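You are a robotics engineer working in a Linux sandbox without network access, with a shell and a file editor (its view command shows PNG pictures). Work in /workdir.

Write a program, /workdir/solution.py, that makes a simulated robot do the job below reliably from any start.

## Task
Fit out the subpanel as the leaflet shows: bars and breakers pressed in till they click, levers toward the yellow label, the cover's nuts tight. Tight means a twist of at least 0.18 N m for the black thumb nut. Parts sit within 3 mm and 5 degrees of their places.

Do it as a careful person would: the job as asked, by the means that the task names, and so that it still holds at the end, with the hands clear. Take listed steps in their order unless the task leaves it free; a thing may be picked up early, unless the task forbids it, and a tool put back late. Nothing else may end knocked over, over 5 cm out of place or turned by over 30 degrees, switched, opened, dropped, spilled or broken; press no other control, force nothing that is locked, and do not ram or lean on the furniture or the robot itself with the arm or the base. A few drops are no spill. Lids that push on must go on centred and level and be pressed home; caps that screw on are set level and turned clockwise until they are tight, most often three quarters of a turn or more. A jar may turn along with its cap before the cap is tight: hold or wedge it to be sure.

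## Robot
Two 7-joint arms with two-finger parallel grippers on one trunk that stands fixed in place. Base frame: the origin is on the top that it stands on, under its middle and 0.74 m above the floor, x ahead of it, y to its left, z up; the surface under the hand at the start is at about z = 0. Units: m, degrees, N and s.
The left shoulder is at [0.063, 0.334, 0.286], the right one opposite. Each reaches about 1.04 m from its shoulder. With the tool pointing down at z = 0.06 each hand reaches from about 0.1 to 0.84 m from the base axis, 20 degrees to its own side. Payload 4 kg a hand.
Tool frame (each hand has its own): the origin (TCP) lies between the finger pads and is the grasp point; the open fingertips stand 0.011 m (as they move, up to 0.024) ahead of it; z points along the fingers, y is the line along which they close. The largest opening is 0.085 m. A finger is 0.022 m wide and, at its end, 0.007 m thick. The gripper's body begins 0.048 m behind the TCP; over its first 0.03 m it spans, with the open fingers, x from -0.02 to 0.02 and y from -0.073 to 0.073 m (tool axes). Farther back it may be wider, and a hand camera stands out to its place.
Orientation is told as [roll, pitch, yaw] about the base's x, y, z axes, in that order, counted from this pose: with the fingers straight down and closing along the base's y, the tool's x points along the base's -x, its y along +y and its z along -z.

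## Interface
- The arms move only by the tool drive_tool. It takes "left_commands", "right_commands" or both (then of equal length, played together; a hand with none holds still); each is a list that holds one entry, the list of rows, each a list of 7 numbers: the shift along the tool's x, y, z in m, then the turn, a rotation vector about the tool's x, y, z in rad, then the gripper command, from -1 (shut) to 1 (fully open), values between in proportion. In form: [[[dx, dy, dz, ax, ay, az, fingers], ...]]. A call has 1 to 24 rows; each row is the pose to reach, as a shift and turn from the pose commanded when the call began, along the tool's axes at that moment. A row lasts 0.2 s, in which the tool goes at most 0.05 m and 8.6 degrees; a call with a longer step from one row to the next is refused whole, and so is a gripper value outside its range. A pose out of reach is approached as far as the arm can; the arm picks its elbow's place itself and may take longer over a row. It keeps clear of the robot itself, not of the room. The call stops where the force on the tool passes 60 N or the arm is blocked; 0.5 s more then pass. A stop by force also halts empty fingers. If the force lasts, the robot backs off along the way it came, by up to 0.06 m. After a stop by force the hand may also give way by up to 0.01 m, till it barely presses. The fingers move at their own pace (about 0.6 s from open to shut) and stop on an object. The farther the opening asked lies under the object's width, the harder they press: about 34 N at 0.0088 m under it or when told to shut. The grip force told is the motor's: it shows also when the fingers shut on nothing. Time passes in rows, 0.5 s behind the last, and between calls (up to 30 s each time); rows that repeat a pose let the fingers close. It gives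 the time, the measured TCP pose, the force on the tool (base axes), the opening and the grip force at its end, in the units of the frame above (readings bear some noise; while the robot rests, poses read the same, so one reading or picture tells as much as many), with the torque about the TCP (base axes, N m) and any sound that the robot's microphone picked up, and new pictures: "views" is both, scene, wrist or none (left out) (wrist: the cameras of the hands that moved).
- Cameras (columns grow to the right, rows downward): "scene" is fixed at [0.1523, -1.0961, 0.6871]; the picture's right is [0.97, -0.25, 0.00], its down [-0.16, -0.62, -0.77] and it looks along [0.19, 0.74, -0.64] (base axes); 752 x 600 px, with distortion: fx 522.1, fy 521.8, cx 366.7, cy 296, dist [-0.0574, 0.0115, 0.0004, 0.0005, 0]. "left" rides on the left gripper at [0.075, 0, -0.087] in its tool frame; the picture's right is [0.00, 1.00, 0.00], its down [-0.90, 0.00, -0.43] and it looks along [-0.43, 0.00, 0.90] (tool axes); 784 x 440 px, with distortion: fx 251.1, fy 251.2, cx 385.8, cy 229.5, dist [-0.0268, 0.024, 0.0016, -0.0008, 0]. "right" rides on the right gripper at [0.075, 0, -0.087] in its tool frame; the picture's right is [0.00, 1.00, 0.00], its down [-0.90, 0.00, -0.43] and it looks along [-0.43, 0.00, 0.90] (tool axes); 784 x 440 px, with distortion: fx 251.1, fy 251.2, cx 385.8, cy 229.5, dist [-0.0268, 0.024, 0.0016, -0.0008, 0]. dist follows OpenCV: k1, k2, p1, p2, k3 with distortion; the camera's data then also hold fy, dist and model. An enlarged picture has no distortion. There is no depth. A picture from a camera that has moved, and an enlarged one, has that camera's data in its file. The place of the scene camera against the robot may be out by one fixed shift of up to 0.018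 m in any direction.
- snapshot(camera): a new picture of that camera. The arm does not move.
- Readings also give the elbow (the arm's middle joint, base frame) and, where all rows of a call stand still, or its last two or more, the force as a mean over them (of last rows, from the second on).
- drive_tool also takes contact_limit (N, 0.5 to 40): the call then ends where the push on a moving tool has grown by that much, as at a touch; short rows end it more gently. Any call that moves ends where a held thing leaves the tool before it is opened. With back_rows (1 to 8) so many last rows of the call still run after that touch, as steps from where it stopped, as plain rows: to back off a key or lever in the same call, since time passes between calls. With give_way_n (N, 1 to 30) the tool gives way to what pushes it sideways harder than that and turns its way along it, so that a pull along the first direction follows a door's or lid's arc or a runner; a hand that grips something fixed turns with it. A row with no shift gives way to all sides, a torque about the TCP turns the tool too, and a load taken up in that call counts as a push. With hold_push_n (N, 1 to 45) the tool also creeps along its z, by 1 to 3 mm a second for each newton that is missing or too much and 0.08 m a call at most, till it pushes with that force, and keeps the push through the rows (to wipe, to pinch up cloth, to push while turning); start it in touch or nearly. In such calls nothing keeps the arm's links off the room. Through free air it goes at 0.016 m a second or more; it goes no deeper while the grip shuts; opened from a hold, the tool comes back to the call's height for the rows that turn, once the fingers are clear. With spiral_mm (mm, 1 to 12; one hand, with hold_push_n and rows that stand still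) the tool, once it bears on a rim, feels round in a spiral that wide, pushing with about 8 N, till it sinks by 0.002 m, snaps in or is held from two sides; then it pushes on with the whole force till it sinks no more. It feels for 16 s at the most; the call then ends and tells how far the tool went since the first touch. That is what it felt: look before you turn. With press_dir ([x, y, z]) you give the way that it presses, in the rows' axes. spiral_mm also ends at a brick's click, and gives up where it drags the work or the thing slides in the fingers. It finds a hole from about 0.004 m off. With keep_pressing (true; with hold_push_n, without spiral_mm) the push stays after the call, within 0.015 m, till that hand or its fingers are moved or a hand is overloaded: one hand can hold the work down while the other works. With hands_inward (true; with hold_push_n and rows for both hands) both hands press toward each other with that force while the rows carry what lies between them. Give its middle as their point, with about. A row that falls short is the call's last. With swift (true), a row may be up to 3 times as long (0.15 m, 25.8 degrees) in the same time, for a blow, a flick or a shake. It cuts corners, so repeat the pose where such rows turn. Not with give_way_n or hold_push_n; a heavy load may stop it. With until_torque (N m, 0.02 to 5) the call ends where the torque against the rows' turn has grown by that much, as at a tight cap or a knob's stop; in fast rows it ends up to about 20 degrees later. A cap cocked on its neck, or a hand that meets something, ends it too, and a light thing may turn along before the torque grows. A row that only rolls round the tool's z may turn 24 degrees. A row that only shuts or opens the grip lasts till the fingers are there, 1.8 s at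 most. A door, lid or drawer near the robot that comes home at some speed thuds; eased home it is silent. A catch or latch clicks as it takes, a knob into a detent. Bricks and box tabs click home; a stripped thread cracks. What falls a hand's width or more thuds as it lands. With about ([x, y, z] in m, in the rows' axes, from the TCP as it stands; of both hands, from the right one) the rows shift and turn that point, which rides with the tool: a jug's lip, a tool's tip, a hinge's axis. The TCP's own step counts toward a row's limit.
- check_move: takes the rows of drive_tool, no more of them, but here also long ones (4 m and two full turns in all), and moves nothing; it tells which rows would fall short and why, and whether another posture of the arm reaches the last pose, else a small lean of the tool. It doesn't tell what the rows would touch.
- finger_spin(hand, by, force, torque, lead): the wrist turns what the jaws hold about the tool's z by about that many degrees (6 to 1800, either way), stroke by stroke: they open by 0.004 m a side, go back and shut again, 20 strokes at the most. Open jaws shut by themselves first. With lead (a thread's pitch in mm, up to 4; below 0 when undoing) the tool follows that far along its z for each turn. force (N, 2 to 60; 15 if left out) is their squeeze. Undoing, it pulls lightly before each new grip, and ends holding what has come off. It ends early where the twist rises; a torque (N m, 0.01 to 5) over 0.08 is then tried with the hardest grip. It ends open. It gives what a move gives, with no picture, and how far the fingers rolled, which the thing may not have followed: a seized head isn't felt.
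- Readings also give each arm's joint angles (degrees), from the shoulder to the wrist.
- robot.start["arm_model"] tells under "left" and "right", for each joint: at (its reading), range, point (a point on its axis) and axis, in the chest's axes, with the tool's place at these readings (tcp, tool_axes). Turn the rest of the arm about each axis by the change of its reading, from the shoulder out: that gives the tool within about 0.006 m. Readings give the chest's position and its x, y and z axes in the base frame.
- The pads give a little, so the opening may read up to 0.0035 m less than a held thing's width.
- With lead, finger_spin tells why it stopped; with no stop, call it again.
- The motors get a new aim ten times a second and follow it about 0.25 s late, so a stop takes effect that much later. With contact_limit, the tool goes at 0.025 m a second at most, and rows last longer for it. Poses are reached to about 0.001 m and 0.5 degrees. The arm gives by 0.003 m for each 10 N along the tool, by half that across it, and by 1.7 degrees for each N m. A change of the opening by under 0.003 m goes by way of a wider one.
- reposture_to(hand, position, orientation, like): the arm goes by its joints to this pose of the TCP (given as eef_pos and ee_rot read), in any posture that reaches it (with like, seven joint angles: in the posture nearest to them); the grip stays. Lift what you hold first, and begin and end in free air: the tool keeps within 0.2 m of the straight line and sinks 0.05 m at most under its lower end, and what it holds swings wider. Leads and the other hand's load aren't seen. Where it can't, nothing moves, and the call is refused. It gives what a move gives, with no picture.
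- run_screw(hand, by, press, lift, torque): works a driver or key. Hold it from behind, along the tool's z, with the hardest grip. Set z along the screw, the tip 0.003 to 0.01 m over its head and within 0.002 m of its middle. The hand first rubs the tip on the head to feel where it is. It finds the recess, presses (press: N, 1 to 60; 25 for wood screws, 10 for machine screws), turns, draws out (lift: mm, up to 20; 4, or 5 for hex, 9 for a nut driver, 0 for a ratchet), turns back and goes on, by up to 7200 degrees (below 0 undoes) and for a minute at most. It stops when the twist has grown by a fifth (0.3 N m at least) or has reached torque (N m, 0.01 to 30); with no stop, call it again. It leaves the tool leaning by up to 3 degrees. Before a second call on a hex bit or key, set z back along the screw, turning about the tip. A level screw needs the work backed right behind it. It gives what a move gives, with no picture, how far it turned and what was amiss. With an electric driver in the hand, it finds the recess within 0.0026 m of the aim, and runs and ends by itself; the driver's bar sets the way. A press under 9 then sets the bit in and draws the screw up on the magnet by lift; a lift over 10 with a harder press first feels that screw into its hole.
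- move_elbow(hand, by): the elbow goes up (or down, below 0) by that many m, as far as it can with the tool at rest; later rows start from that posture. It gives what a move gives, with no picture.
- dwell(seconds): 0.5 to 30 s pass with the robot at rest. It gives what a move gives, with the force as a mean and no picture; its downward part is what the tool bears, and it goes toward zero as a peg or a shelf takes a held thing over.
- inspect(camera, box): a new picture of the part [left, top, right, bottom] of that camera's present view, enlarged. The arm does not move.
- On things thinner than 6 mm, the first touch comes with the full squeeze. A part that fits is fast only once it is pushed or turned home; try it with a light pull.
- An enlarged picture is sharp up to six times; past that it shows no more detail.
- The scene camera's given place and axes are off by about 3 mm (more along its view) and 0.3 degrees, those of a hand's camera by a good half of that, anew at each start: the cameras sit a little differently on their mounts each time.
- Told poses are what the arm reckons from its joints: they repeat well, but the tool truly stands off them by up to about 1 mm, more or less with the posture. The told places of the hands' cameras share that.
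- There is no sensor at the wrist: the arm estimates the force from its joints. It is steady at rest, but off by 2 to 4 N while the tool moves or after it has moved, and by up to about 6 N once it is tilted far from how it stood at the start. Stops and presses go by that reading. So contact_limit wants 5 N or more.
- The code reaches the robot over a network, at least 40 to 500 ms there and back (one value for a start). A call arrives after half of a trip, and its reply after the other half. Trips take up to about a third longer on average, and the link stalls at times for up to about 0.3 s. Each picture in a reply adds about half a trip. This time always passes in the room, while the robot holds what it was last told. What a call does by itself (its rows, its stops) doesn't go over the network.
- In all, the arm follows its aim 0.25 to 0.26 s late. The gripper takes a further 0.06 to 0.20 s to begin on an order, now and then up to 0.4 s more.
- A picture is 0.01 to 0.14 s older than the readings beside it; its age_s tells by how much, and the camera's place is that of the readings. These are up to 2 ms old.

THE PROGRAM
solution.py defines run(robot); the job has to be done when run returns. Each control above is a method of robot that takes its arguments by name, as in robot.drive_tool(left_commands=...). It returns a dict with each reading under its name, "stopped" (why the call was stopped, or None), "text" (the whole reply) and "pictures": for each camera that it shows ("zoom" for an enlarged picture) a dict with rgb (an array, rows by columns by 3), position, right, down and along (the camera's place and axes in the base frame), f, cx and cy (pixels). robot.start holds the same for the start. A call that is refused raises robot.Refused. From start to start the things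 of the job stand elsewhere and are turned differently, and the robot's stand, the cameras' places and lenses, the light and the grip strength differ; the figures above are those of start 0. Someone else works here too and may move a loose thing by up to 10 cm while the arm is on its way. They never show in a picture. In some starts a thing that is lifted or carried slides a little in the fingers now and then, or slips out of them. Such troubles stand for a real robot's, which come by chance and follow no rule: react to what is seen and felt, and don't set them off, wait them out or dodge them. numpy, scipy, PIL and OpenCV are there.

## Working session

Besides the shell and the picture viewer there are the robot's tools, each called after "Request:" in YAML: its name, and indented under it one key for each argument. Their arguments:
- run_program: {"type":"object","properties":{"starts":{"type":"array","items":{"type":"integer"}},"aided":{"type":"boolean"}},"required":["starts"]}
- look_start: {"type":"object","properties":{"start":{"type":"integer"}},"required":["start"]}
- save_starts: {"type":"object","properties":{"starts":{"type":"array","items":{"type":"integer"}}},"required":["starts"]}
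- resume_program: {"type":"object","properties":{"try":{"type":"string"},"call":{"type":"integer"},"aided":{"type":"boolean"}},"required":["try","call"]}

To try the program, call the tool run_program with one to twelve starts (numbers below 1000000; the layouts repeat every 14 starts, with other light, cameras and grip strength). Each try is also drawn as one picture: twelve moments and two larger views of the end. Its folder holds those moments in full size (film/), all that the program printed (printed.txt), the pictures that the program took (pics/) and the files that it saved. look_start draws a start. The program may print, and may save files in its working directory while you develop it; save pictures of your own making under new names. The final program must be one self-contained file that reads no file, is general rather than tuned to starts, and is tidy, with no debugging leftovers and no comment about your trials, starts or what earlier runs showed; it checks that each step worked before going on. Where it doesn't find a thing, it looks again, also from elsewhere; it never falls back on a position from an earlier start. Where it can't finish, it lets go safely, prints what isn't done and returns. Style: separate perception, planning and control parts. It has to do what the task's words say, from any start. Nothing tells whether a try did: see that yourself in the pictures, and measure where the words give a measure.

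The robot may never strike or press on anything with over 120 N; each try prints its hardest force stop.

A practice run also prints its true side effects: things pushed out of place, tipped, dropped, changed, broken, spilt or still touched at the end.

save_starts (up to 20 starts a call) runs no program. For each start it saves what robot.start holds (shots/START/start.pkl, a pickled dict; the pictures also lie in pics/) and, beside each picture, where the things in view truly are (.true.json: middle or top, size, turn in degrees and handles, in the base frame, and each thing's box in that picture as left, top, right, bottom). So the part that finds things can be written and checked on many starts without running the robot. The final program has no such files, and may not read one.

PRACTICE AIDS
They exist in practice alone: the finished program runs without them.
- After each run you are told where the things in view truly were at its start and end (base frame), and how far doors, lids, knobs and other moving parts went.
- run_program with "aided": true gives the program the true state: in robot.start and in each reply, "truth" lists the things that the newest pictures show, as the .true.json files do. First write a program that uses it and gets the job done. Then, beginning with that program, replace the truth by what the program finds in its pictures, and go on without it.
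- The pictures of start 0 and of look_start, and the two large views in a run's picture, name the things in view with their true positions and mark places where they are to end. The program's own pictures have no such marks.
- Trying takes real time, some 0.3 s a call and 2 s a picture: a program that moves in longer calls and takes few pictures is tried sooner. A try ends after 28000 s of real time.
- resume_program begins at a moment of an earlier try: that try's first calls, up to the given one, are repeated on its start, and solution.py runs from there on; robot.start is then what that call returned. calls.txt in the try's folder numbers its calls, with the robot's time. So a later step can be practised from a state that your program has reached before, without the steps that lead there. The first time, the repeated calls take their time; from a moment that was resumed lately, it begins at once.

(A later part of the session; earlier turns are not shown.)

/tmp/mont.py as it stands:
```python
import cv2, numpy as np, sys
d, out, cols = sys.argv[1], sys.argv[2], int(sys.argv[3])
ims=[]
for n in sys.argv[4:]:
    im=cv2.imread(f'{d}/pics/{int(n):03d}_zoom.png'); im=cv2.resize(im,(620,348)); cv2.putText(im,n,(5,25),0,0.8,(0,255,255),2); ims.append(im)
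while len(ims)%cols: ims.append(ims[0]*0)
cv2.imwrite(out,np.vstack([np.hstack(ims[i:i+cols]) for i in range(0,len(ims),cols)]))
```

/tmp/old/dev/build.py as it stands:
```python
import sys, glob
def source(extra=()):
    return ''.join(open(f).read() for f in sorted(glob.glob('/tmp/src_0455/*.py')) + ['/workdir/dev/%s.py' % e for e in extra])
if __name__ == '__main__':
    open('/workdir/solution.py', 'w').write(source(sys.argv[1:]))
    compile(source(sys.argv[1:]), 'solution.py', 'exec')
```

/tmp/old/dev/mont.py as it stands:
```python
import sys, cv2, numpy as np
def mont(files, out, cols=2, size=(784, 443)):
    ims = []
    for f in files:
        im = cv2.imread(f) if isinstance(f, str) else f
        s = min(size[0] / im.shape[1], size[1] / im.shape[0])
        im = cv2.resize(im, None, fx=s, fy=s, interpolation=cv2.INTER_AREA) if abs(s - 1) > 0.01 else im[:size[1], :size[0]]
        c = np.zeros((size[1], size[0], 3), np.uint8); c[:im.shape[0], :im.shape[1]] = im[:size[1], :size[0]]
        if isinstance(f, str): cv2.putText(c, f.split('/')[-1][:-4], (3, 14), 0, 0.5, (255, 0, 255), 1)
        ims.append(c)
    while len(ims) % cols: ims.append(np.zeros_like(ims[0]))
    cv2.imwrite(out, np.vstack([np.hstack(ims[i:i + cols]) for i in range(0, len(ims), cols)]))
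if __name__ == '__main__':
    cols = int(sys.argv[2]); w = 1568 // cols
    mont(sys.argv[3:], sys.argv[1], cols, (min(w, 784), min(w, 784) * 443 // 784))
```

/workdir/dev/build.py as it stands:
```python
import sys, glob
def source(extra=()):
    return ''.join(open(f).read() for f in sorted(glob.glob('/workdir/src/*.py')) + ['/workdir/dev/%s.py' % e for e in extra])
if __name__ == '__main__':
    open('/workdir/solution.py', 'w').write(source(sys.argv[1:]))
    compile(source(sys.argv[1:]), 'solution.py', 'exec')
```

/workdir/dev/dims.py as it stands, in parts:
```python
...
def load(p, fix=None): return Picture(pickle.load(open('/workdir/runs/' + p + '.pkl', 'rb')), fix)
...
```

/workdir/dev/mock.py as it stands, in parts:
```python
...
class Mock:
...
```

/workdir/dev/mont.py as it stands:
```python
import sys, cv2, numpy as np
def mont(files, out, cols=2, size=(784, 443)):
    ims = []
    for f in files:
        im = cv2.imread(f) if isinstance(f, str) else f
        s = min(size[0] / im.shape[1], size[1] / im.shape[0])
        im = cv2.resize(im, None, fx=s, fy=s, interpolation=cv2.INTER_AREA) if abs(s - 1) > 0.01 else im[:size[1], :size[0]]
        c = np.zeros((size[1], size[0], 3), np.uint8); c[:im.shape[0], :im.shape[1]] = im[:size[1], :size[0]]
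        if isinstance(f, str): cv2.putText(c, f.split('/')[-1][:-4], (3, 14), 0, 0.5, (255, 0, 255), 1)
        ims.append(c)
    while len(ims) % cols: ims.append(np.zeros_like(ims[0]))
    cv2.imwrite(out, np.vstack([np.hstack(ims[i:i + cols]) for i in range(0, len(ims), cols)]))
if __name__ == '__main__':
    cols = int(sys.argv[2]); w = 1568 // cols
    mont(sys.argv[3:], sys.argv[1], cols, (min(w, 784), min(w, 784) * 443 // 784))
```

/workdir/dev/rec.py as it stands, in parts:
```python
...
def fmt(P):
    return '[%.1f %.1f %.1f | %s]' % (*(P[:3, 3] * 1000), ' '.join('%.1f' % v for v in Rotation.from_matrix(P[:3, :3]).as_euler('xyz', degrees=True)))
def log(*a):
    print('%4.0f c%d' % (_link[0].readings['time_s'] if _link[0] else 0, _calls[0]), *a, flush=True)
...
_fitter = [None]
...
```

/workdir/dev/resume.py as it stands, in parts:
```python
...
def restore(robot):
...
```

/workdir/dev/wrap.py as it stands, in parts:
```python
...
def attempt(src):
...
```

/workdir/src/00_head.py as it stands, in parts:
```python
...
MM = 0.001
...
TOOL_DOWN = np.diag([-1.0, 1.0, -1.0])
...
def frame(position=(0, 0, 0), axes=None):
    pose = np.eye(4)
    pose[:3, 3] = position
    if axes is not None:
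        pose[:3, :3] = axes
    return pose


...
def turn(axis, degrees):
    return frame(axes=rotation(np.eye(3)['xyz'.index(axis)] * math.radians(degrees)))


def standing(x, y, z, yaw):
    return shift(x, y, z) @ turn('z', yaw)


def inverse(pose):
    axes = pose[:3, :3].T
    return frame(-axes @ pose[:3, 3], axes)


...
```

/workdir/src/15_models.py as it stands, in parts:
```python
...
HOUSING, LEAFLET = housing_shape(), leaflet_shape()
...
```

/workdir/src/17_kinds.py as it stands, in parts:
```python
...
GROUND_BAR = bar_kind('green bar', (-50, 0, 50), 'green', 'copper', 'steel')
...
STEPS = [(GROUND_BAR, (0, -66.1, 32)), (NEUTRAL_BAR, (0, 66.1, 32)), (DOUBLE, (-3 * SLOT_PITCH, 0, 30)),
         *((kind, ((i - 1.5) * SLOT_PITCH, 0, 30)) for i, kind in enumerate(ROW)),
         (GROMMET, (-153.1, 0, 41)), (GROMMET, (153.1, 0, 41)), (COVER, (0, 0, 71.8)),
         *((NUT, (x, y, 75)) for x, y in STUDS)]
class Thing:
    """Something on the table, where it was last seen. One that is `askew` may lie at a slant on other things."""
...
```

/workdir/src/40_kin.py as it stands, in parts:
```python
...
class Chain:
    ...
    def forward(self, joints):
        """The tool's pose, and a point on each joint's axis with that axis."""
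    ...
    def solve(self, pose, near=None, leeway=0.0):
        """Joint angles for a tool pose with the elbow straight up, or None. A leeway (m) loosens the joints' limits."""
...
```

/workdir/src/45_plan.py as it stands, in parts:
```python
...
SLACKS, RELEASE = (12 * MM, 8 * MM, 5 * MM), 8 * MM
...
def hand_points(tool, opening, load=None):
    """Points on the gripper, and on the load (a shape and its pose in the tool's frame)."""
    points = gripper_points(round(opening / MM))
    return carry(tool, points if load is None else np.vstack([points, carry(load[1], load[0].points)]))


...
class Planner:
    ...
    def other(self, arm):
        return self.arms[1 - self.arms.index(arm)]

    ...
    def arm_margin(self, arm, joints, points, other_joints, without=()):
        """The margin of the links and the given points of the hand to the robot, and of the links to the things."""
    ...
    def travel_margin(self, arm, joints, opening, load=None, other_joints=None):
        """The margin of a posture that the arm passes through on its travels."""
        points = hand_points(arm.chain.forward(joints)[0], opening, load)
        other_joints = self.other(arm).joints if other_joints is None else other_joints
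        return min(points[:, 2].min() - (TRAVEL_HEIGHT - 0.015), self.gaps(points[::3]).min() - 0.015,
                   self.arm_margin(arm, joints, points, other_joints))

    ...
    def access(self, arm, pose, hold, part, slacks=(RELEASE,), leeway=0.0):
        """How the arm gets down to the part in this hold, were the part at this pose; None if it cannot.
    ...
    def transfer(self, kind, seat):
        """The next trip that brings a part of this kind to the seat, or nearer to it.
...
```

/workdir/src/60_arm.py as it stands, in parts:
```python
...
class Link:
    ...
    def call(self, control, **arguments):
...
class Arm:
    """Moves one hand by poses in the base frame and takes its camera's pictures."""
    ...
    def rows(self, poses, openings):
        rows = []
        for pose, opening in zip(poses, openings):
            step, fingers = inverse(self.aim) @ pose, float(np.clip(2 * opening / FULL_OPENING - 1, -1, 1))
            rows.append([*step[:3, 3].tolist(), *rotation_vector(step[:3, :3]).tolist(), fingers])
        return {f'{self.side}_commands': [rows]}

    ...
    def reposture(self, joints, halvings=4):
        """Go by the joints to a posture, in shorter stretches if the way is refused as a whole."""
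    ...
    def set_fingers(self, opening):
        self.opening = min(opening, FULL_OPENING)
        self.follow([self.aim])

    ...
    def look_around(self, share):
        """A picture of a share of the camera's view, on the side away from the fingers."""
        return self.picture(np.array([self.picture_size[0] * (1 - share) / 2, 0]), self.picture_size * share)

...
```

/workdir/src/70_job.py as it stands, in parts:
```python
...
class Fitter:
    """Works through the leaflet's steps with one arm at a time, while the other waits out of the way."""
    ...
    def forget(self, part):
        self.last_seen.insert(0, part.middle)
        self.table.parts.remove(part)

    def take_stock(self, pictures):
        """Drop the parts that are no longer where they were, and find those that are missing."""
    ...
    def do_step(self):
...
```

View /workdir/runs/038_start110/film.png

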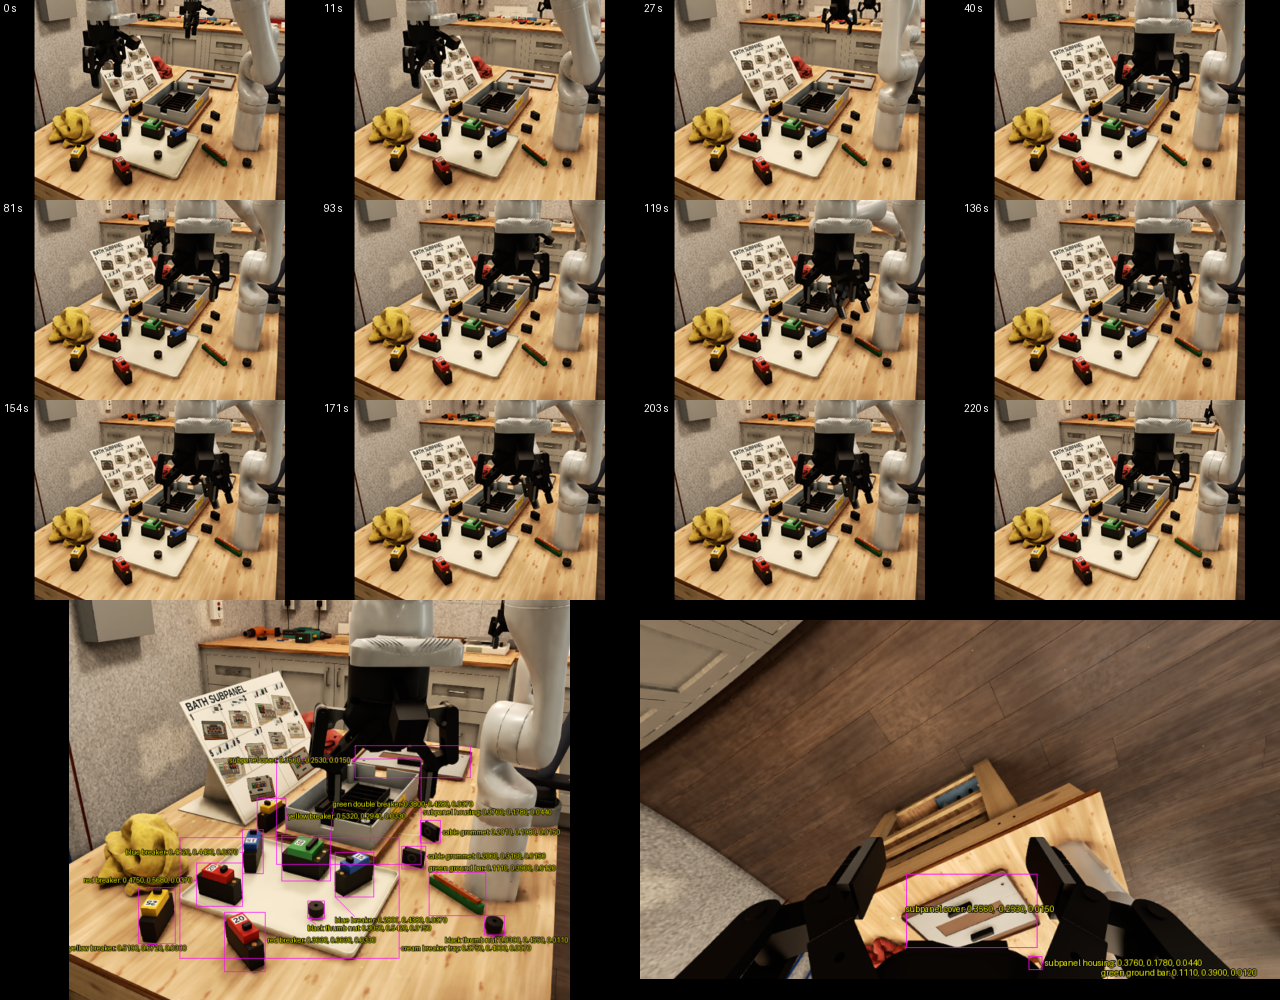

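```bash
cd /workdir; ls runs/039_start110/*.pkl | grep state; python3 dev/resume.py runs/039_start110/state0052.pkl; cat > dev/x21.py <<'E'

Fitter.ATTEMPTS = 2
_rep0 = Arm.reposture
def _rep(self, joints, halvings=4):
    pose = self.chain.forward(joints)[0]
    log('    reposture', self.side, halvings, np.degrees(self.joints).round(0), '->', np.degrees(joints).round(0), fmt(pose))
    try:
        return _rep0(self, joints, halvings)
    except Trouble:
        if halvings in (0, 4):
            f = _fitter[0]
            r = self.link.call('check_move', **self.rows([pose], [self.opening]))
            log('     check', r['text'][:600], 'my margin', f.planner.arm_margin(self, joints, hand_points(pose, 0.085), f.planner.other(self).joints))
        raise
Arm.reposture = _rep
def run(robot):
    f = restore(robot)
    log('joints', [np.degrees(a.joints).round(0) for a in f.arms])
    f.steps = [STEPS[0]]
    f.forget(next(p for p in f.table.parts if p.kind is GROUND_BAR)); f.last_seen = [np.array([0.144, 0.452, 0.01])]
    f.take_stock([f.arm.look_around(0.85)])
    try:
        f.do_step()
    except Trouble as t:
        print('STOP', t)
E
python3 dev/build.py rec xs x21
```

```text
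runs/039_start110/state0022.pkl
runs/039_start110/state0052.pkl
```

Request:
resume_program:
  try: "038_start110"
  call: 40

```text
start 110: the program ran to its end; ended at 136 s after 8 calls; force stops 0; side effects: none; picture: runs/040_start110/film.png
truly, at the start (base frame, m): subpanel housing middle [0.376, 0.178, 0.044], turned -92.0 degrees; cable grommet middle [0.206, 0.316, 0.015], turned -96.0 degrees; cable grommet middle [0.201, 0.198, 0.015], turned -122.0 degrees; subpanel cover middle [0.356, -0.253, 0.015], turned 3.0 degrees; green double breaker middle [0.38, 0.428, 0.037], turned -90.0 degrees; red breaker middle [0.475, 0.568, 0.037], turned -90.0 degrees; yellow breaker middle [0.532, 0.294, 0.033], turned 175.0 degrees; blue breaker middle [0.28, 0.438, 0.037], turned 158.0 degrees; red breaker middle [0.363, 0.663, 0.033], turned -119.0 degrees; blue breaker middle [0.482, 0.449, 0.037], turned 22.0 degrees; yellow breaker middle [0.519, 0.672, 0.033], turned 19.0 degrees; white neutral bar middle [0.466, -0.062, 0.012], turned 152.0 degrees; green ground bar middle [0.144, 0.452, 0.012], turned 144.0 degrees; black thumb nut middle [0.305, 0.542, 0.015], turned 51.0 degrees; black thumb nut middle [0.039, 0.455, 0.011], turned -27.0 degrees; cream breaker tray middle [0.375, 0.49, 0.007], turned -90.0 degrees
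truly, at the end (base frame, m): subpanel housing middle [0.376, 0.178, 0.044], turned -92.0 degrees; cable grommet middle [0.206, 0.316, 0.015], turned -96.0 degrees; cable grommet middle [0.201, 0.198, 0.015], turned -122.0 degrees; subpanel cover middle [0.356, -0.253, 0.015], turned 3.0 degrees; green double breaker middle [0.38, 0.428, 0.037], turned -90.0 degrees; red breaker middle [0.475, 0.568, 0.037], turned -90.0 degrees; yellow breaker middle [0.532, 0.294, 0.033], turned 175.0 degrees; blue breaker middle [0.28, 0.438, 0.037], turned 158.0 degrees; red breaker middle [0.363, 0.663, 0.033], turned -119.0 degrees; blue breaker middle [0.482, 0.449, 0.037], turned 22.0 degrees; yellow breaker middle [0.519, 0.672, 0.033], turned 19.0 degrees; green ground bar middle [0.111, 0.39, 0.012], turned 150.0 degrees; black thumb nut middle [0.305, 0.542, 0.015], turned 51.0 degrees; black thumb nut middle [0.039, 0.455, 0.011], turned -27.0 degrees; cream breaker tray middle [0.375, 0.49, 0.007], turned -90.0 degrees
 117 c1 joints [array([-71.,   8.,   2., 100.,  -0.,  73., -47.]), array([ 68.,  70.,  -4.,  25., -33.,  77.,  81.])]
 117 c2 find p13 
        green bar [110.1 388.5 -1.3 | 0.0 0.0 149.5] 0.92 
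 117 c2 == green bar None (2.1s)
green bar: none is in sight and within reach
 117 c2     reposture right 4 [ 68.  70.  -4.  25. -33.  77.  81.] -> [ 21.  49.  -3.  50. -22.  75.  38.] [622.6 37.9 227.7 | -163.2 -17.8 53.7]
 125 c3     reposture right 4 [ 21.  50.  -4.  50. -21.  75.  38.] -> [-25.  29.  -1.  75. -11.  74.  -5.] [560.9 -491.2 280.3 | -168.4 -1.4 -32.1]
 129 c4     reposture right 4 [-25.  29.  -1.  75. -11.  74.  -5.] -> [-72.   8.   0.  99.   0.  73. -48.] [170.0 -670.0 300.0 | -180.0 -0.0 -120.0]
 132 c5     reposture left 4 [-71.   8.   2. 100.  -0.  73. -47.] -> [-72. -18.   0. 130.   0.  68. -18.] [110.0 483.5 260.0 | -180.0 -0.0 90.0]
 136 c8 find p14 
        green bar [108.7 390.7 1.4 | -0.0 -0.0 149.7] 0.88 
 136 c8 == green bar None 
green bar: none is in sight and within reach
STOP the green bar could not be fitted
```

```bash
cd /workdir; sed -n '/^def bar_shape/,/^def grommet/p;/^def gripper_shape/,/^$/p' src/15_models.py; sed -n 1,40p dev/mock.py | cut -c1-200 | sed -n '13,40p'; cat > dev/foot.py <<'E'
from lib import *
import mock
def fitter(layout):
    m = mock.Mock(layout, 0, 0); f = Fitter(m)
    d = pickle.load(open('/workdir/runs/039_start110/state0052.pkl', 'rb'))
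    t = f.table; t.housing = Thing(HOUSING, d['housing']); t.leaflet = Thing(LEAFLET, d['leaflet']); t.span = d['span']; t.room = d['room']
    t.parts = [Thing(globals()[k].shape, p, globals()[k]) for k, p in d['parts']]
    for a in f.arms:
        a.calibrated = True; f.link.readings[a.side + '_joint angles'] = np.degrees(f.planner.parking[a]).tolist()
    return f
if __name__ == '__main__':
    f = fitter(12); bar = next(p for p in f.table.parts if p.kind is GROUND_BAR)
    for dx, dy in ((0, 0), (2, 0), (0, 2), (2, 2), (4, 4)):
        bar.pose = standing(0.111 + dx * MM, 0.39 + dy * MM, 0, 150); t0 = time.time()
        t = f.planner.transfer(GROUND_BAR, frame(np.array(STEPS[0][1]) * MM))
        print(dx, dy, t and (t.arm.side, t.hold.lean, fmt(inverse(t.hold.pose)), t.cost), '%.1f' % (time.time() - t0))
        if t:
            a = f.planner.access(t.arm, bar.pose, t.hold, bar, SLACKS); T = t.arm.chain.forward(a.joints)[0]
            print('   ', np.degrees(a.joints).round(0), fmt(T), [f.planner.arm_margin(t.arm, a.joints, hand_points(T, w), f.planner.parking[f.planner.other(t.arm)]) for w in (a.opening, 0.085)])
E
cd dev; python3 -W ignore foot.py
```

```text
def bar_shape(base, strip, screws):
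    solids = [drum(screws, (i - 3.5) * SCREW_SPACING, 0, 5.6, (23.6, 24.4)) for i in range(8)]
    return Shape(solids + [box(base, 110, 14, (0, 16)), box(strip, 98.3, 8.4, (16, 23.6))], np.array([3, 0.7, 1.5]))


def grommet_shape():
def gripper_shape(opening_mm, camera=True, pad=0.0):
    """The gripper at an opening; `pad` makes it thicker all round."""
    inner, tip = opening_mm / 2, fingertip(opening_mm * MM) / MM

        if i == 10 and sum(p.kind is NUT for p in self.parts) < 2: self.parts.append(Thing(NUT.shape, standing(0.155, 0.088, 0, 0), NUT))
        x, y, yaw = LEAF[i]; p = leaflet_pose(0, 0, yaw); m = carry(p, LEAFLET.middle)
        self.leaflet = Thing(LEAFLET, leaflet_pose(x - m[0], y - m[1], yaw)); self.span = SPAN.get(i, (-0.46, 0.78))
        self.label = Thing(Shape([box('yellow', 100, (-97.4, -97.1), (33, 61))]), self.housing.pose)
        cover = [p for p in self.parts if p.kind is COVER][0]
        self.tray = Thing(Shape([box('board', 330, 250, (-4, -0.2))]), cover.pose.copy())
        self.chain = {s: Chain(self.start, s) for s in ('left', 'right')}
        self.q = {s: np.radians(self.start[s + '_joint angles']) for s in self.chain}
        self.tool = {s: self.chain[s].forward(self.q[s])[0] for s in self.chain}
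        self.w = {s: FULL_OPENING for s in self.chain}; self.held = {s: None for s in self.chain}
        self.err = {s: self.rng.normal(size=6) * spreads(1.8, 1.8, 2.5, .2, .2, .2) for s in self.chain}
        self.seated = []; self.done = {}
    def note(self, s):
        if s not in self.issues: self.issues.append(s); print('   !! t=%.0f' % self.t, s)
    def reply(self, stopped=None, **extra):
        r = dict(stopped=stopped, time_s=self.t, text='', **extra); self.n += 1
        if self.heard: r['heard'] = self.heard; self.heard = None
        for s, T in self.tool.items():
            r.update({s + '_eef_pos': T[:3, 3].round(4).tolist(), s + '_ee_rot': Rotation.from_matrix(T[:3, :3] @ TOOL_DOWN).as_euler('xyz', degrees=True).round(1).tolist(),
                      s + '_gripper_width': self.w[s], s + '_joint angles': np.degrees(self.q[s]).tolist(), s + '_force': [0, 0, 0], s + '_ft_torque': [0, 0, 0], s + '_finger_force': 0})
        return r
    def things(self): return [self.housing, self.leaflet, self.tray, Thing(MAST_FOOT, np.eye(4)), *self.parts]
    def seat_of(self, part):
        for k, o in STEPS:
            d = inverse(self.housing.pose @ frame(np.array(o) * MM)) @ part.pose
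            if k is part.kind and np.linalg.norm(d[:2, 3]) < 1.2 * MM and tilt_of(d) < 3 and min(yaw_gap(yaw_of(d), t) for t in k.turns) < (16 if k is NUT else 1.5): return d
    def touch(self, s):
        pts = hand_points(self.tool[s], self.w[s]); h = self.held[s]
0 0 ('right', np.float64(30.0), '[-44.0 0.0 33.2 | 180.00 30.00 180.00]', np.float64(72.3874095321008)) 2.9
    [ 70.  58.   0.  47. -31.  72. -91.] [149.1 367.9 163.2 | -179.99 30.00 -30.00] [np.float64(0.008585147131997373), np.float64(-0.006034296131525327)]
2 0 ('right', np.float64(30.0), '[-44.0 0.0 33.2 | 180.00 30.00 180.00]', np.float64(70.38396692395543)) 2.6
    [ 70.  58.   0.  47. -31.  72. -91.] [151.1 367.9 163.2 | -179.99 30.00 -30.00] [np.float64(0.010579748877513215), np.float64(-0.004052781526582783)]
0 2 ('right', np.float64(30.0), '[-44.0 0.0 33.2 | 180.00 30.00 180.00]', np.float64(72.39108480735307)) 2.4
    [ 70.  58.   0.  46. -31.  73. -91.] [149.1 369.9 163.2 | -179.99 30.00 -30.00] [np.float64(0.008572483619161908), np.float64(-0.005828529336932647)]
2 2 ('right', np.float64(30.0), '[-44.0 0.0 33.2 | 180.00 30.00 180.00]', np.float64(70.38801766902785)) 2.4
    [ 70.  58.   0.  46. -31.  73. -91.] [151.1 369.9 163.2 | -179.99 30.00 -30.00] [np.float64(0.010567387086535845), np.float64(-0.0038540787169297347)]
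4 4 ('right', np.float64(22.5), '[-39.8 0.0 32.5 | 180.00 22.50 180.00]', np.float64(68.28572820903781)) 2.2
    [ 73.  60.   0.  40. -23.  76. -99.] [149.4 374.0 162.5 | -179.99 22.50 -30.00] [np.float64(0.005683544144176475), np.float64(-0.004033134831821314)]
```

```bash
cd /workdir; sed -n '/^def gripper_shape/,/^def \|^[A-Z]/p' src/15_models.py; cat > dev/x22.py <<'E'

def run(robot):
    f = restore(robot); arm = f.arms[1]; P = f.planner
    log('joints', [np.degrees(a.joints).round(0) for a in f.arms], fmt(arm.pose), 'margin', P.travel_margin(arm, arm.joints, arm.width))
    bar = next(p for p in f.table.parts if p.kind is GROUND_BAR); bar.pose = standing(0.111, 0.39, 0, 150)
    t = P.transfer(GROUND_BAR, frame(np.array(STEPS[0][1]) * MM))
    a = P.access(t.arm, bar.pose, t.hold, bar, SLACKS)
    log(np.degrees(a.joints).round(0), fmt(arm.chain.forward(a.joints)[0]))
    for pose in (arm.chain.forward(a.joints)[0], bar.pose @ inverse(t.hold.pose)):
        for w in (0.085, 0.02):
            r = f.link.call('check_move', **arm.rows([pose], [w])); log(w, {k: v for k, v in r.items() if k != 'pictures'})
    rng = np.random.default_rng(0); out = []
    while len(out) < 150:
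        ang, rad = rng.uniform(-100, 80), rng.uniform(0.07, 0.16)
        pose = standing(0.063 + rad * math.cos(math.radians(ang)), 0.334 + rad * math.sin(math.radians(ang)), rng.choice([0.1, 0.16]), rng.uniform(0, 360)) @ turn('y', rng.uniform(-45, 45)) @ frame(axes=TOOL_DOWN)
        q = arm.chain.solve(pose)
        if q is None: continue
        m = P.arm_margin(arm, q, hand_points(pose, 0.085), f.arms[0].joints)
        if not -0.025 < m < 0.03: continue
        r = f.link.call('check_move', **arm.rows([pose], [0.085]))
        out.append((pose, q, m, r['text']))
    pickle.dump((out, f.arms[0].joints, arm.joints), open('checks.pkl', 'wb'))
    for pose, q, m, text in sorted(out, key=lambda o: o[2])[::6]: print('%.1f' % (m / MM), fmt(pose), text[:330].replace('\n', ' '))
E
python3 dev/build.py rec xs x22
```

```text
def gripper_shape(opening_mm, camera=True, pad=0.0):
    """The gripper at an opening; `pad` makes it thicker all round."""
    inner, tip = opening_mm / 2, fingertip(opening_mm * MM) / MM

    def part(width, y, z):
        return box('hand', width + 2 * pad, (min(y) - pad, max(y) + pad), (min(z) - pad, max(z) + pad))

    solids = [part(30, (-22, 22), (-60, -45)), part(30, (-40, 40), (-95, -60)), drum('hand', 0, 0, 76, (-160, -95))]
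    for s in (-1, 1):
        solids += [part(22, (s * inner, s * (inner + 7)), (tip - 37.5, tip)),
                   part(16, (s * (inner + 7), s * (inner + 12.5)), (tip - 38, tip - 6)),
                   part(27, (s * inner, s * (inner + 18)), (tip - 42, tip - 37.5)),
                   part(30, (s * inner, s * (inner + 31)), (tip - 54, tip - 42))]
        for share in (0.2, 0.5, 0.8):
            y, z = inner + 7 + share * (6 - inner), tip - 45 + share * (-33 - tip)
            solids.append(part(39, (s * (y - 9), s * (y + 9)), (z - 9, z + 9)))
            y, z = inner + 25 + share * (33 - inner), tip - 50 + share * (-28 - tip)
            solids.append(part(16, (s * (y - 9), s * (y + 9)), (z - 9, z + 9)))
    if camera:
        solids += [box('hand', (63, 94), 32, (-113, -77)), box('hand', (-55, -30), 30, (-118, -77)),
                   box('hand', (30, 79), 96, (-172, -126))]
    return Shape(solids, 7)
```

Request:
resume_program:
  try: "038_start110"
  call: 45

```text
start 110: the program crashed; ended at 130 s after 1 calls; force stops 0; side effects: none; picture: runs/041_start110/film.png
truly, at the start (base frame, m): subpanel housing middle [0.376, 0.178, 0.044], turned -92.0 degrees; cable grommet middle [0.206, 0.316, 0.015], turned -96.0 degrees; cable grommet middle [0.201, 0.198, 0.015], turned -122.0 degrees; subpanel cover middle [0.356, -0.253, 0.015], turned 3.0 degrees; green double breaker middle [0.38, 0.428, 0.037], turned -90.0 degrees; red breaker middle [0.475, 0.568, 0.037], turned -90.0 degrees; yellow breaker middle [0.532, 0.294, 0.033], turned 175.0 degrees; blue breaker middle [0.28, 0.438, 0.037], turned 158.0 degrees; red breaker middle [0.363, 0.663, 0.033], turned -119.0 degrees; blue breaker middle [0.482, 0.449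, 0.037], turned 22.0 degrees; yellow breaker middle [0.519, 0.672, 0.033], turned 19.0 degrees; white neutral bar middle [0.466, -0.062, 0.012], turned 152.0 degrees; green ground bar middle [0.144, 0.452, 0.012], turned 144.0 degrees; black thumb nut middle [0.305, 0.542, 0.015], turned 51.0 degrees; black thumb nut middle [0.039, 0.455, 0.011], turned -27.0 degrees; cream breaker tray middle [0.375, 0.49, 0.007], turned -90.0 degrees
truly, at the end (base frame, m): subpanel housing middle [0.376, 0.178, 0.044], turned -92.0 degrees; cable grommet middle [0.206, 0.316, 0.015], turned -96.0 degrees; cable grommet middle [0.201, 0.198, 0.015], turned -122.0 degrees; subpanel cover middle [0.356, -0.253, 0.015], turned 3.0 degrees; green double breaker middle [0.38, 0.428, 0.037], turned -90.0 degrees; red breaker middle [0.475, 0.568, 0.037], turned -90.0 degrees; yellow breaker middle [0.532, 0.294, 0.033], turned 175.0 degrees; blue breaker middle [0.28, 0.438, 0.037], turned 158.0 degrees; red breaker middle [0.363, 0.663, 0.033], turned -119.0 degrees; blue breaker middle [0.482, 0.449, 0.037], turned 22.0 degrees; yellow breaker middle [0.519, 0.672, 0.033], turned 19.0 degrees; green ground bar middle [0.111, 0.39, 0.012], turned 150.0 degrees; black thumb nut middle [0.305, 0.542, 0.015], turned 51.0 degrees; black thumb nut middle [0.039, 0.455, 0.011], turned -27.0 degrees; cream breaker tray middle [0.375, 0.49, 0.007], turned -90.0 degrees
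 130 c1 joints [array([-71.,   8.,   2., 100.,  -0.,  73., -47.]), array([ 70.,  58.,  -1.,  47., -31.,  71., -78.])] [148.1 374.0 162.0 | -171.7 29.4 -14.6] margin 0.0010020034170742237
 130 c1 == green bar None (1.8s)
Traceback (most recent call last):
  File "solution.py", line 2418, in run
    a = P.access(t.arm, bar.pose, t.hold, bar, SLACKS)
                 ^^^^^
AttributeError: 'NoneType' object has no attribute 'arm'
```

```bash
cd /workdir; python3 - <<'E'
s=open('dev/x22.py').read()
i=s.index("    bar = next("); k=s.index("    rng = np")
s=s[:i]+"""    q = np.radians([70, 58, 0, 47, -31, 72, -91.]); goal = arm.chain.forward(q)[0]
    for w in (0.085, 0.02):
        r = f.link.call('check_move', **arm.rows([goal], [w])); log(w, {k: v for k, v in r.items() if k != 'pictures'})
"""+s[k:]
s+="""    def attempt():
        try: log('went', arm.reposture(q, 0), fmt(arm.pose))
        except Trouble as t: log('refused')
    attempt()
    arm.set_fingers(0.02); log('closed')
    r = f.link.call('check_move', **arm.rows([goal], [0.02])); log(r['text'][:400])
    attempt()
"""
open('dev/x22.py','w').write(s)
E
python3 dev/build.py rec xs x22
```

```text
(no output)
```

Request:
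resume_program:
  try: "038_start110"
  call: 45

```text
start 110: the program ran to its end; ended at 195 s after 157 calls; force stops 0; side effects: none; picture: runs/042_start110/film.png
truly, at the start (base frame, m): subpanel housing middle [0.376, 0.178, 0.044], turned -92.0 degrees; cable grommet middle [0.206, 0.316, 0.015], turned -96.0 degrees; cable grommet middle [0.201, 0.198, 0.015], turned -122.0 degrees; subpanel cover middle [0.356, -0.253, 0.015], turned 3.0 degrees; green double breaker middle [0.38, 0.428, 0.037], turned -90.0 degrees; red breaker middle [0.475, 0.568, 0.037], turned -90.0 degrees; yellow breaker middle [0.532, 0.294, 0.033], turned 175.0 degrees; blue breaker middle [0.28, 0.438, 0.037], turned 158.0 degrees; red breaker middle [0.363, 0.663, 0.033], turned -119.0 degrees; blue breaker middle [0.482, 0.449, 0.037], turned 22.0 degrees; yellow breaker middle [0.519, 0.672, 0.033], turned 19.0 degrees; white neutral bar middle [0.466, -0.062, 0.012], turned 152.0 degrees; green ground bar middle [0.144, 0.452, 0.012], turned 144.0 degrees; black thumb nut middle [0.305, 0.542, 0.015], turned 51.0 degrees; black thumb nut middle [0.039, 0.455, 0.011], turned -27.0 degrees; cream breaker tray middle [0.375, 0.49, 0.007], turned -90.0 degrees
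truly, at the end (base frame, m): subpanel housing middle [0.376, 0.178, 0.044], turned -92.0 degrees; cable grommet middle [0.206, 0.316, 0.015], turned -96.0 degrees; cable grommet middle [0.201, 0.198, 0.015], turned -122.0 degrees; subpanel cover middle [0.356, -0.253, 0.015], turned 3.0 degrees; green double breaker middle [0.38, 0.428, 0.037], turned -90.0 degrees; red breaker middle [0.475, 0.568, 0.037], turned -90.0 degrees; yellow breaker middle [0.532, 0.294, 0.033], turned 175.0 degrees; blue breaker middle [0.28, 0.438, 0.037], turned 158.0 degrees; red breaker middle [0.363, 0.663, 0.033], turned -119.0 degrees; blue breaker middle [0.482, 0.449, 0.037], turned 22.0 degrees; yellow breaker middle [0.519, 0.672, 0.033], turned 19.0 degrees; green ground bar middle [0.111, 0.39, 0.012], turned 150.0 degrees; black thumb nut middle [0.305, 0.542, 0.015], turned 51.0 degrees; black thumb nut middle [0.039, 0.455, 0.011], turned -27.0 degrees; cream breaker tray middle [0.375, 0.49, 0.007], turned -90.0 degrees
m would meet the robot's body; short by 0.045 m and 39.0 degrees; another posture of the arm reaches the last pose)
6.9 [69.0 219.2 160.0 | -180.0 10.1 -116.2] right hand would fall short: row 1 (row 1: the arm would meet the robot's body; short by 0.174 m and 100.0 degrees; another posture of the arm reaches the last pose)
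10.2 [82.4 177.8 100.0 | 180.0 -5.7 81.3] right hand would fall short: row 1 (row 1: the arm would meet the other arm; short by 0.181 m and 86.0 degrees; another posture of the arm reaches the last pose)
12.6 [134.0 270.8 100.0 | 180.0 21.4 -33.2] right hand would fall short: row 1 (row 1: the arm would meet the robot's body; short by 0.121 m and 18.0 degrees; another posture of the arm reaches the last pose)
14.8 [167.5 252.9 100.0 | 180.0 -18.2 175.8] right hand would fall short: row 1 (row 1: the arm would meet the robot's body; short by 0.137 m and 169.0 degrees; another posture of the arm reaches the last pose)
15.0 [67.4 188.9 160.0 | 180.0 15.7 -42.5] right hand would fall short: row 1 (row 1: the arm would meet the robot's body; short by 0.202 m and 29.0 degrees; another posture of the arm reaches the last pose)
15.0 [217.2 337.8 160.0 | 180.0 30.2 -40.4] every row is in reach
15.0 [50.4 205.4 100.0 | 180.0 -32.4 141.9] right hand would fall short: row 1 (row 1: the arm would meet the other arm; short by 0.178 m and 139.0 degrees; another posture of the arm reaches the last pose)
15.0 [196.8 289.1 160.0 | 180.0 -27.4 145.0] every row is in reach
15.0 [196.6 409.3 100.0 | 180.0 -42.3 125.0] every row is in reach
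15.0 [72.0 176.7 100.0 | 180.0 14.8 26.2] right hand would fall short: row 1 (row 1: the arm would meet the robot's body; short by 0.22 m and 47.0 degrees; another posture of the arm reaches the last pose)
15.0 [103.5 196.6 160.0 | -180.0 -23.6 -178.2] right hand would fall short: row 1 (row 1: the arm would meet the robot's body; short by 0.183 m and 165.0 degrees; another posture of the arm reaches the last pose)
15.0 [105.1 214.0 160.0 | -180.0 7.3 -108.2] right hand would fall short: row 1 (row 1: the arm would meet the robot's body; short by 0.166 m and 93.0 degrees; another posture of the arm reaches the last pose)
 192 c154 went True [105.5 214.1 160.0 | 179.8 7.2 -108.3]
 194 c155 closed
 194 c156 right hand would fall short: row 1 (row 1: the arm would meet the other arm; short by 0.12 m and 60.0 degrees; another posture of the arm reaches the last pose)
 195 c157 went True [105.4 214.1 160.0 | 179.8 7.2 -108.3]
```

```bash
cd /workdir; head -14 runs/042_start110/printed.txt | cut -c1-520; cd dev; python3 -W ignore - <<'E'
from lib import *
out, lj, rj = pickle.load(open('/workdir/runs/042_start110/checks.pkl','rb'))
for pose,q,m,text in sorted(out,key=lambda o:o[2]):
    ok = 'every row' in text or 'another posture of the arm reaches' in text
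    print('%.0f%s' % (m/MM, '+' if ok else 'X'), end=' ')
print()
for pose,q,m,text in sorted(out,key=lambda o:o[2]):
    ok = 'every row' in text or 'another posture of the arm reaches' in text
    if not ok and m>-0.008: print('%.1f'%(m/MM), fmt(pose), text[40:300])
E
```

```text
 130 c1 joints [array([-71.,   8.,   2., 100.,  -0.,  73., -47.]), array([ 70.,  58.,  -1.,  47., -31.,  71., -78.])] [148.1 374.0 162.0 | -171.7 29.4 -14.6] margin 0.0010020034170742237
 130 c2 0.085 {'stopped': None, 'text': "right hand would fall short: row 1 (row 1: the arm would meet the robot's body; short by 0.007 m and 14.0 degrees; no clear posture reaches the last pose from here)", 'right hand would fall short': "row 1 (row 1: the arm would meet the robot's body; short by 0.007 m and 14.0 degrees; no clear posture reaches the last pose from here)"}
 130 c3 0.02 {'stopped': None, 'text': "right hand would fall short: row 1 (row 1: the arm would meet the robot's body; short by 0.007 m and 14.0 degrees; no clear posture reaches the last pose from here)", 'right hand would fall short': "row 1 (row 1: the arm would meet the robot's body; short by 0.007 m and 14.0 degrees; no clear posture reaches the last pose from here)"}
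-24.8 [162.8 296.6 100.0 | 180.0 -36.3 69.1] right hand would fall short: row 1 (row 1: the arm would meet the other arm; short by 0.075 m and 76.0 degrees; no clear posture reaches the last pose from here; it does with the tool turned by [9.0, 23.0, 18.0] degrees about the base axes)
-23.2 [61.8 227.6 100.0 | -180.0 36.8 -108.5] right hand would fall short: row 1 (row 1: the arm would meet the robot's body; short by 0.181 m and 90.0 degrees; another posture of the arm reaches the last pose)
-22.1 [59.0 247.2 160.0 | -180.0 15.0 -147.4] right hand would fall short: row 1 (row 1: the arm would meet the robot's body; short by 0.155 m and 130.0 degrees; no clear posture reaches the last pose from here)
-18.9 [73.2 255.1 100.0 | 180.0 -28.8 58.9] right hand would fall short: row 1 (row 1: the arm would meet the robot's body; short by 0.154 m and 91.0 degrees; no clear posture reaches the last pose from here; it does with the tool turned by [14.0, 23.0, 14.0] degrees about the base axes)
-14.9 [111.9 182.4 160.0 | 180.0 18.9 150.9] right hand would fall short: row 1 (row 1: the arm would meet the robot's body; short by 0.148 m and 128.0 degrees; another posture of the arm reaches the last pose)
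-12.4 [156.1 375.6 160.0 | 180.0 -22.6 149.4] right hand would fall short: row 1 (row 1: the arm would meet the other arm; short by 0.004 m and 71.0 degrees; another posture of the arm reaches the last pose)
-9.7 [130.0 191.5 100.0 | 180.0 -30.7 11.2] right hand would fall short: row 1 (row 1: the arm would meet the other arm; short by 0.171 m and 58.0 degrees; another posture of the arm reaches the last pose)
-7.2 [195.0 352.9 100.0 | 180.0 -5.2 176.2] right hand would fall short: row 1 (row 1: the arm would meet the robot's body; short by 0.081 m and 168.0 degrees; no clear posture reaches the last pose from here; it does with the tool turned by [11.0, 10.0, -1.0] degrees about the base axes)
-6.0 [73.9 193.9 100.0 | -180.0 -42.9 -152.2] right hand would fall short: row 1 (row 1: the arm would meet the robot's body; short by 0.204 m and 147.0 degrees; another posture of the arm reaches the last pose)
-2.3 [84.4 209.6 160.0 | 180.0 -10.3 -31.0] right hand would fall short: row 1 (row 1: the arm would meet the robot's body; short by 0.176 m and 43.0 degrees; another posture of the arm reaches the last pose)
-0.8 [159.9 337.8 160.0 | 180.0 23.6 -47.6] right hand would fall short: row 1 (row 1: the arm would meet the robot's body; short by 0.038 m and 31.0 degrees; no clear posture reaches the last pose from here; it does with the tool turned by [1.0, 14.0, 4.0] degrees about the base axes)
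-25X -25X -24X -24X -24X -24X -23+ -23X -23X -23X -23X -22X -22X -21X -21X -20X -19X -19X -19X -19X -18X -17X -16X -15X -15+ -15X -14X -14X -13X -12+ -12+ -11X -11X -11X -11+ -10X -10+ -9+ -9X -9X -9+ -7X -7X -7X -6+ -6+ -6X -6+ -6+ -5+ -5+ -4+ -4+ -3X -2+ -2+ -2+ -2+ -2X -1+ -1X 0+ 0+ 1+ 2+ 2+ 2+ 3+ 4+ 4+ 4+ 4+ 5+ 5+ 6+ 6+ 7+ 7+ 7+ 7+ 7+ 8+ 8+ 8+ 10+ 10+ 11+ 11+ 11+ 11+ 13+ 13+ 14+ 14+ 14+ 15+ 15+ 15+ 15+ 15+ 15+ 15+ 15+ 15+ 15+ 15+ 15+ 15+ 15+ 15+ 15+ 15+ 15+ 15+ 15+ 15+ 15+ 15+ 15+ 15+ 15+ 15+ 15+ 15+ 15+ 15+ 15+ 15+ 15+ 15+ 15+ 15+ 15+ 15+ 15+ 15+ 15+ 15+ 15+ 15+ 15+ 15+ 15+ 15+ 15+ 15+ 15+ 15+ 15+ 15+ 
-7.3 [143.1 255.6 100.0 | 180.00 -2.17 -49.70] 1: the arm would meet the robot's body; short by 0.134 m and 46.0 degrees; no clear posture reaches the last pose from here; it does with the tool turned by [-10.0, 11.0, -1.0] degrees about the base axes)
-7.2 [195.0 352.9 100.0 | 180.00 -5.19 176.21] 1: the arm would meet the robot's body; short by 0.081 m and 168.0 degrees; no clear posture reaches the last pose from here; it does with the tool turned by [11.0, 10.0, -1.0] degrees about the base axes)
-6.8 [143.1 330.4 100.0 | 180.00 44.97 -33.50] 1: the arm would meet the robot's body; short by 0.076 m and 22.0 degrees; no clear posture reaches the last pose from here; it does with the tool turned by [-12.0, -5.0, 8.0] degrees about the base axes)
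-6.2 [173.2 309.7 160.0 | 180.00 30.95 -87.02] 1: the arm would meet the robot's body; short by 0.069 m and 69.0 degrees; no clear posture reaches the last pose from here; it does with the tool turned by [-11.0, 9.0, 5.0] degrees about the base axes)
-2.7 [216.7 344.1 100.0 | 180.00 4.07 171.43] 1: the arm would meet the robot's body; short by 0.097 m and 172.0 degrees; no clear posture reaches the last pose from here; it does with the tool turned by [12.0, 9.0, 1.0] degrees about the base axes)
-1.6 [165.6 396.7 160.0 | 180.00 44.22 -54.46] 1: the arm would meet the robot's body; short by 0.029 m and 39.0 degrees; no clear posture reaches the last pose from here; it does with the tool turned by [-13.0, 0.0, 7.0] degrees about the base axes)
-0.8 [159.9 337.8 160.0 | 180.00 23.62 -47.64] 1: the arm would meet the robot's body; short by 0.038 m and 31.0 degrees; no clear posture reaches the last pose from here; it does with the tool turned by [1.0, 14.0, 4.0] degrees about the base axes)
```

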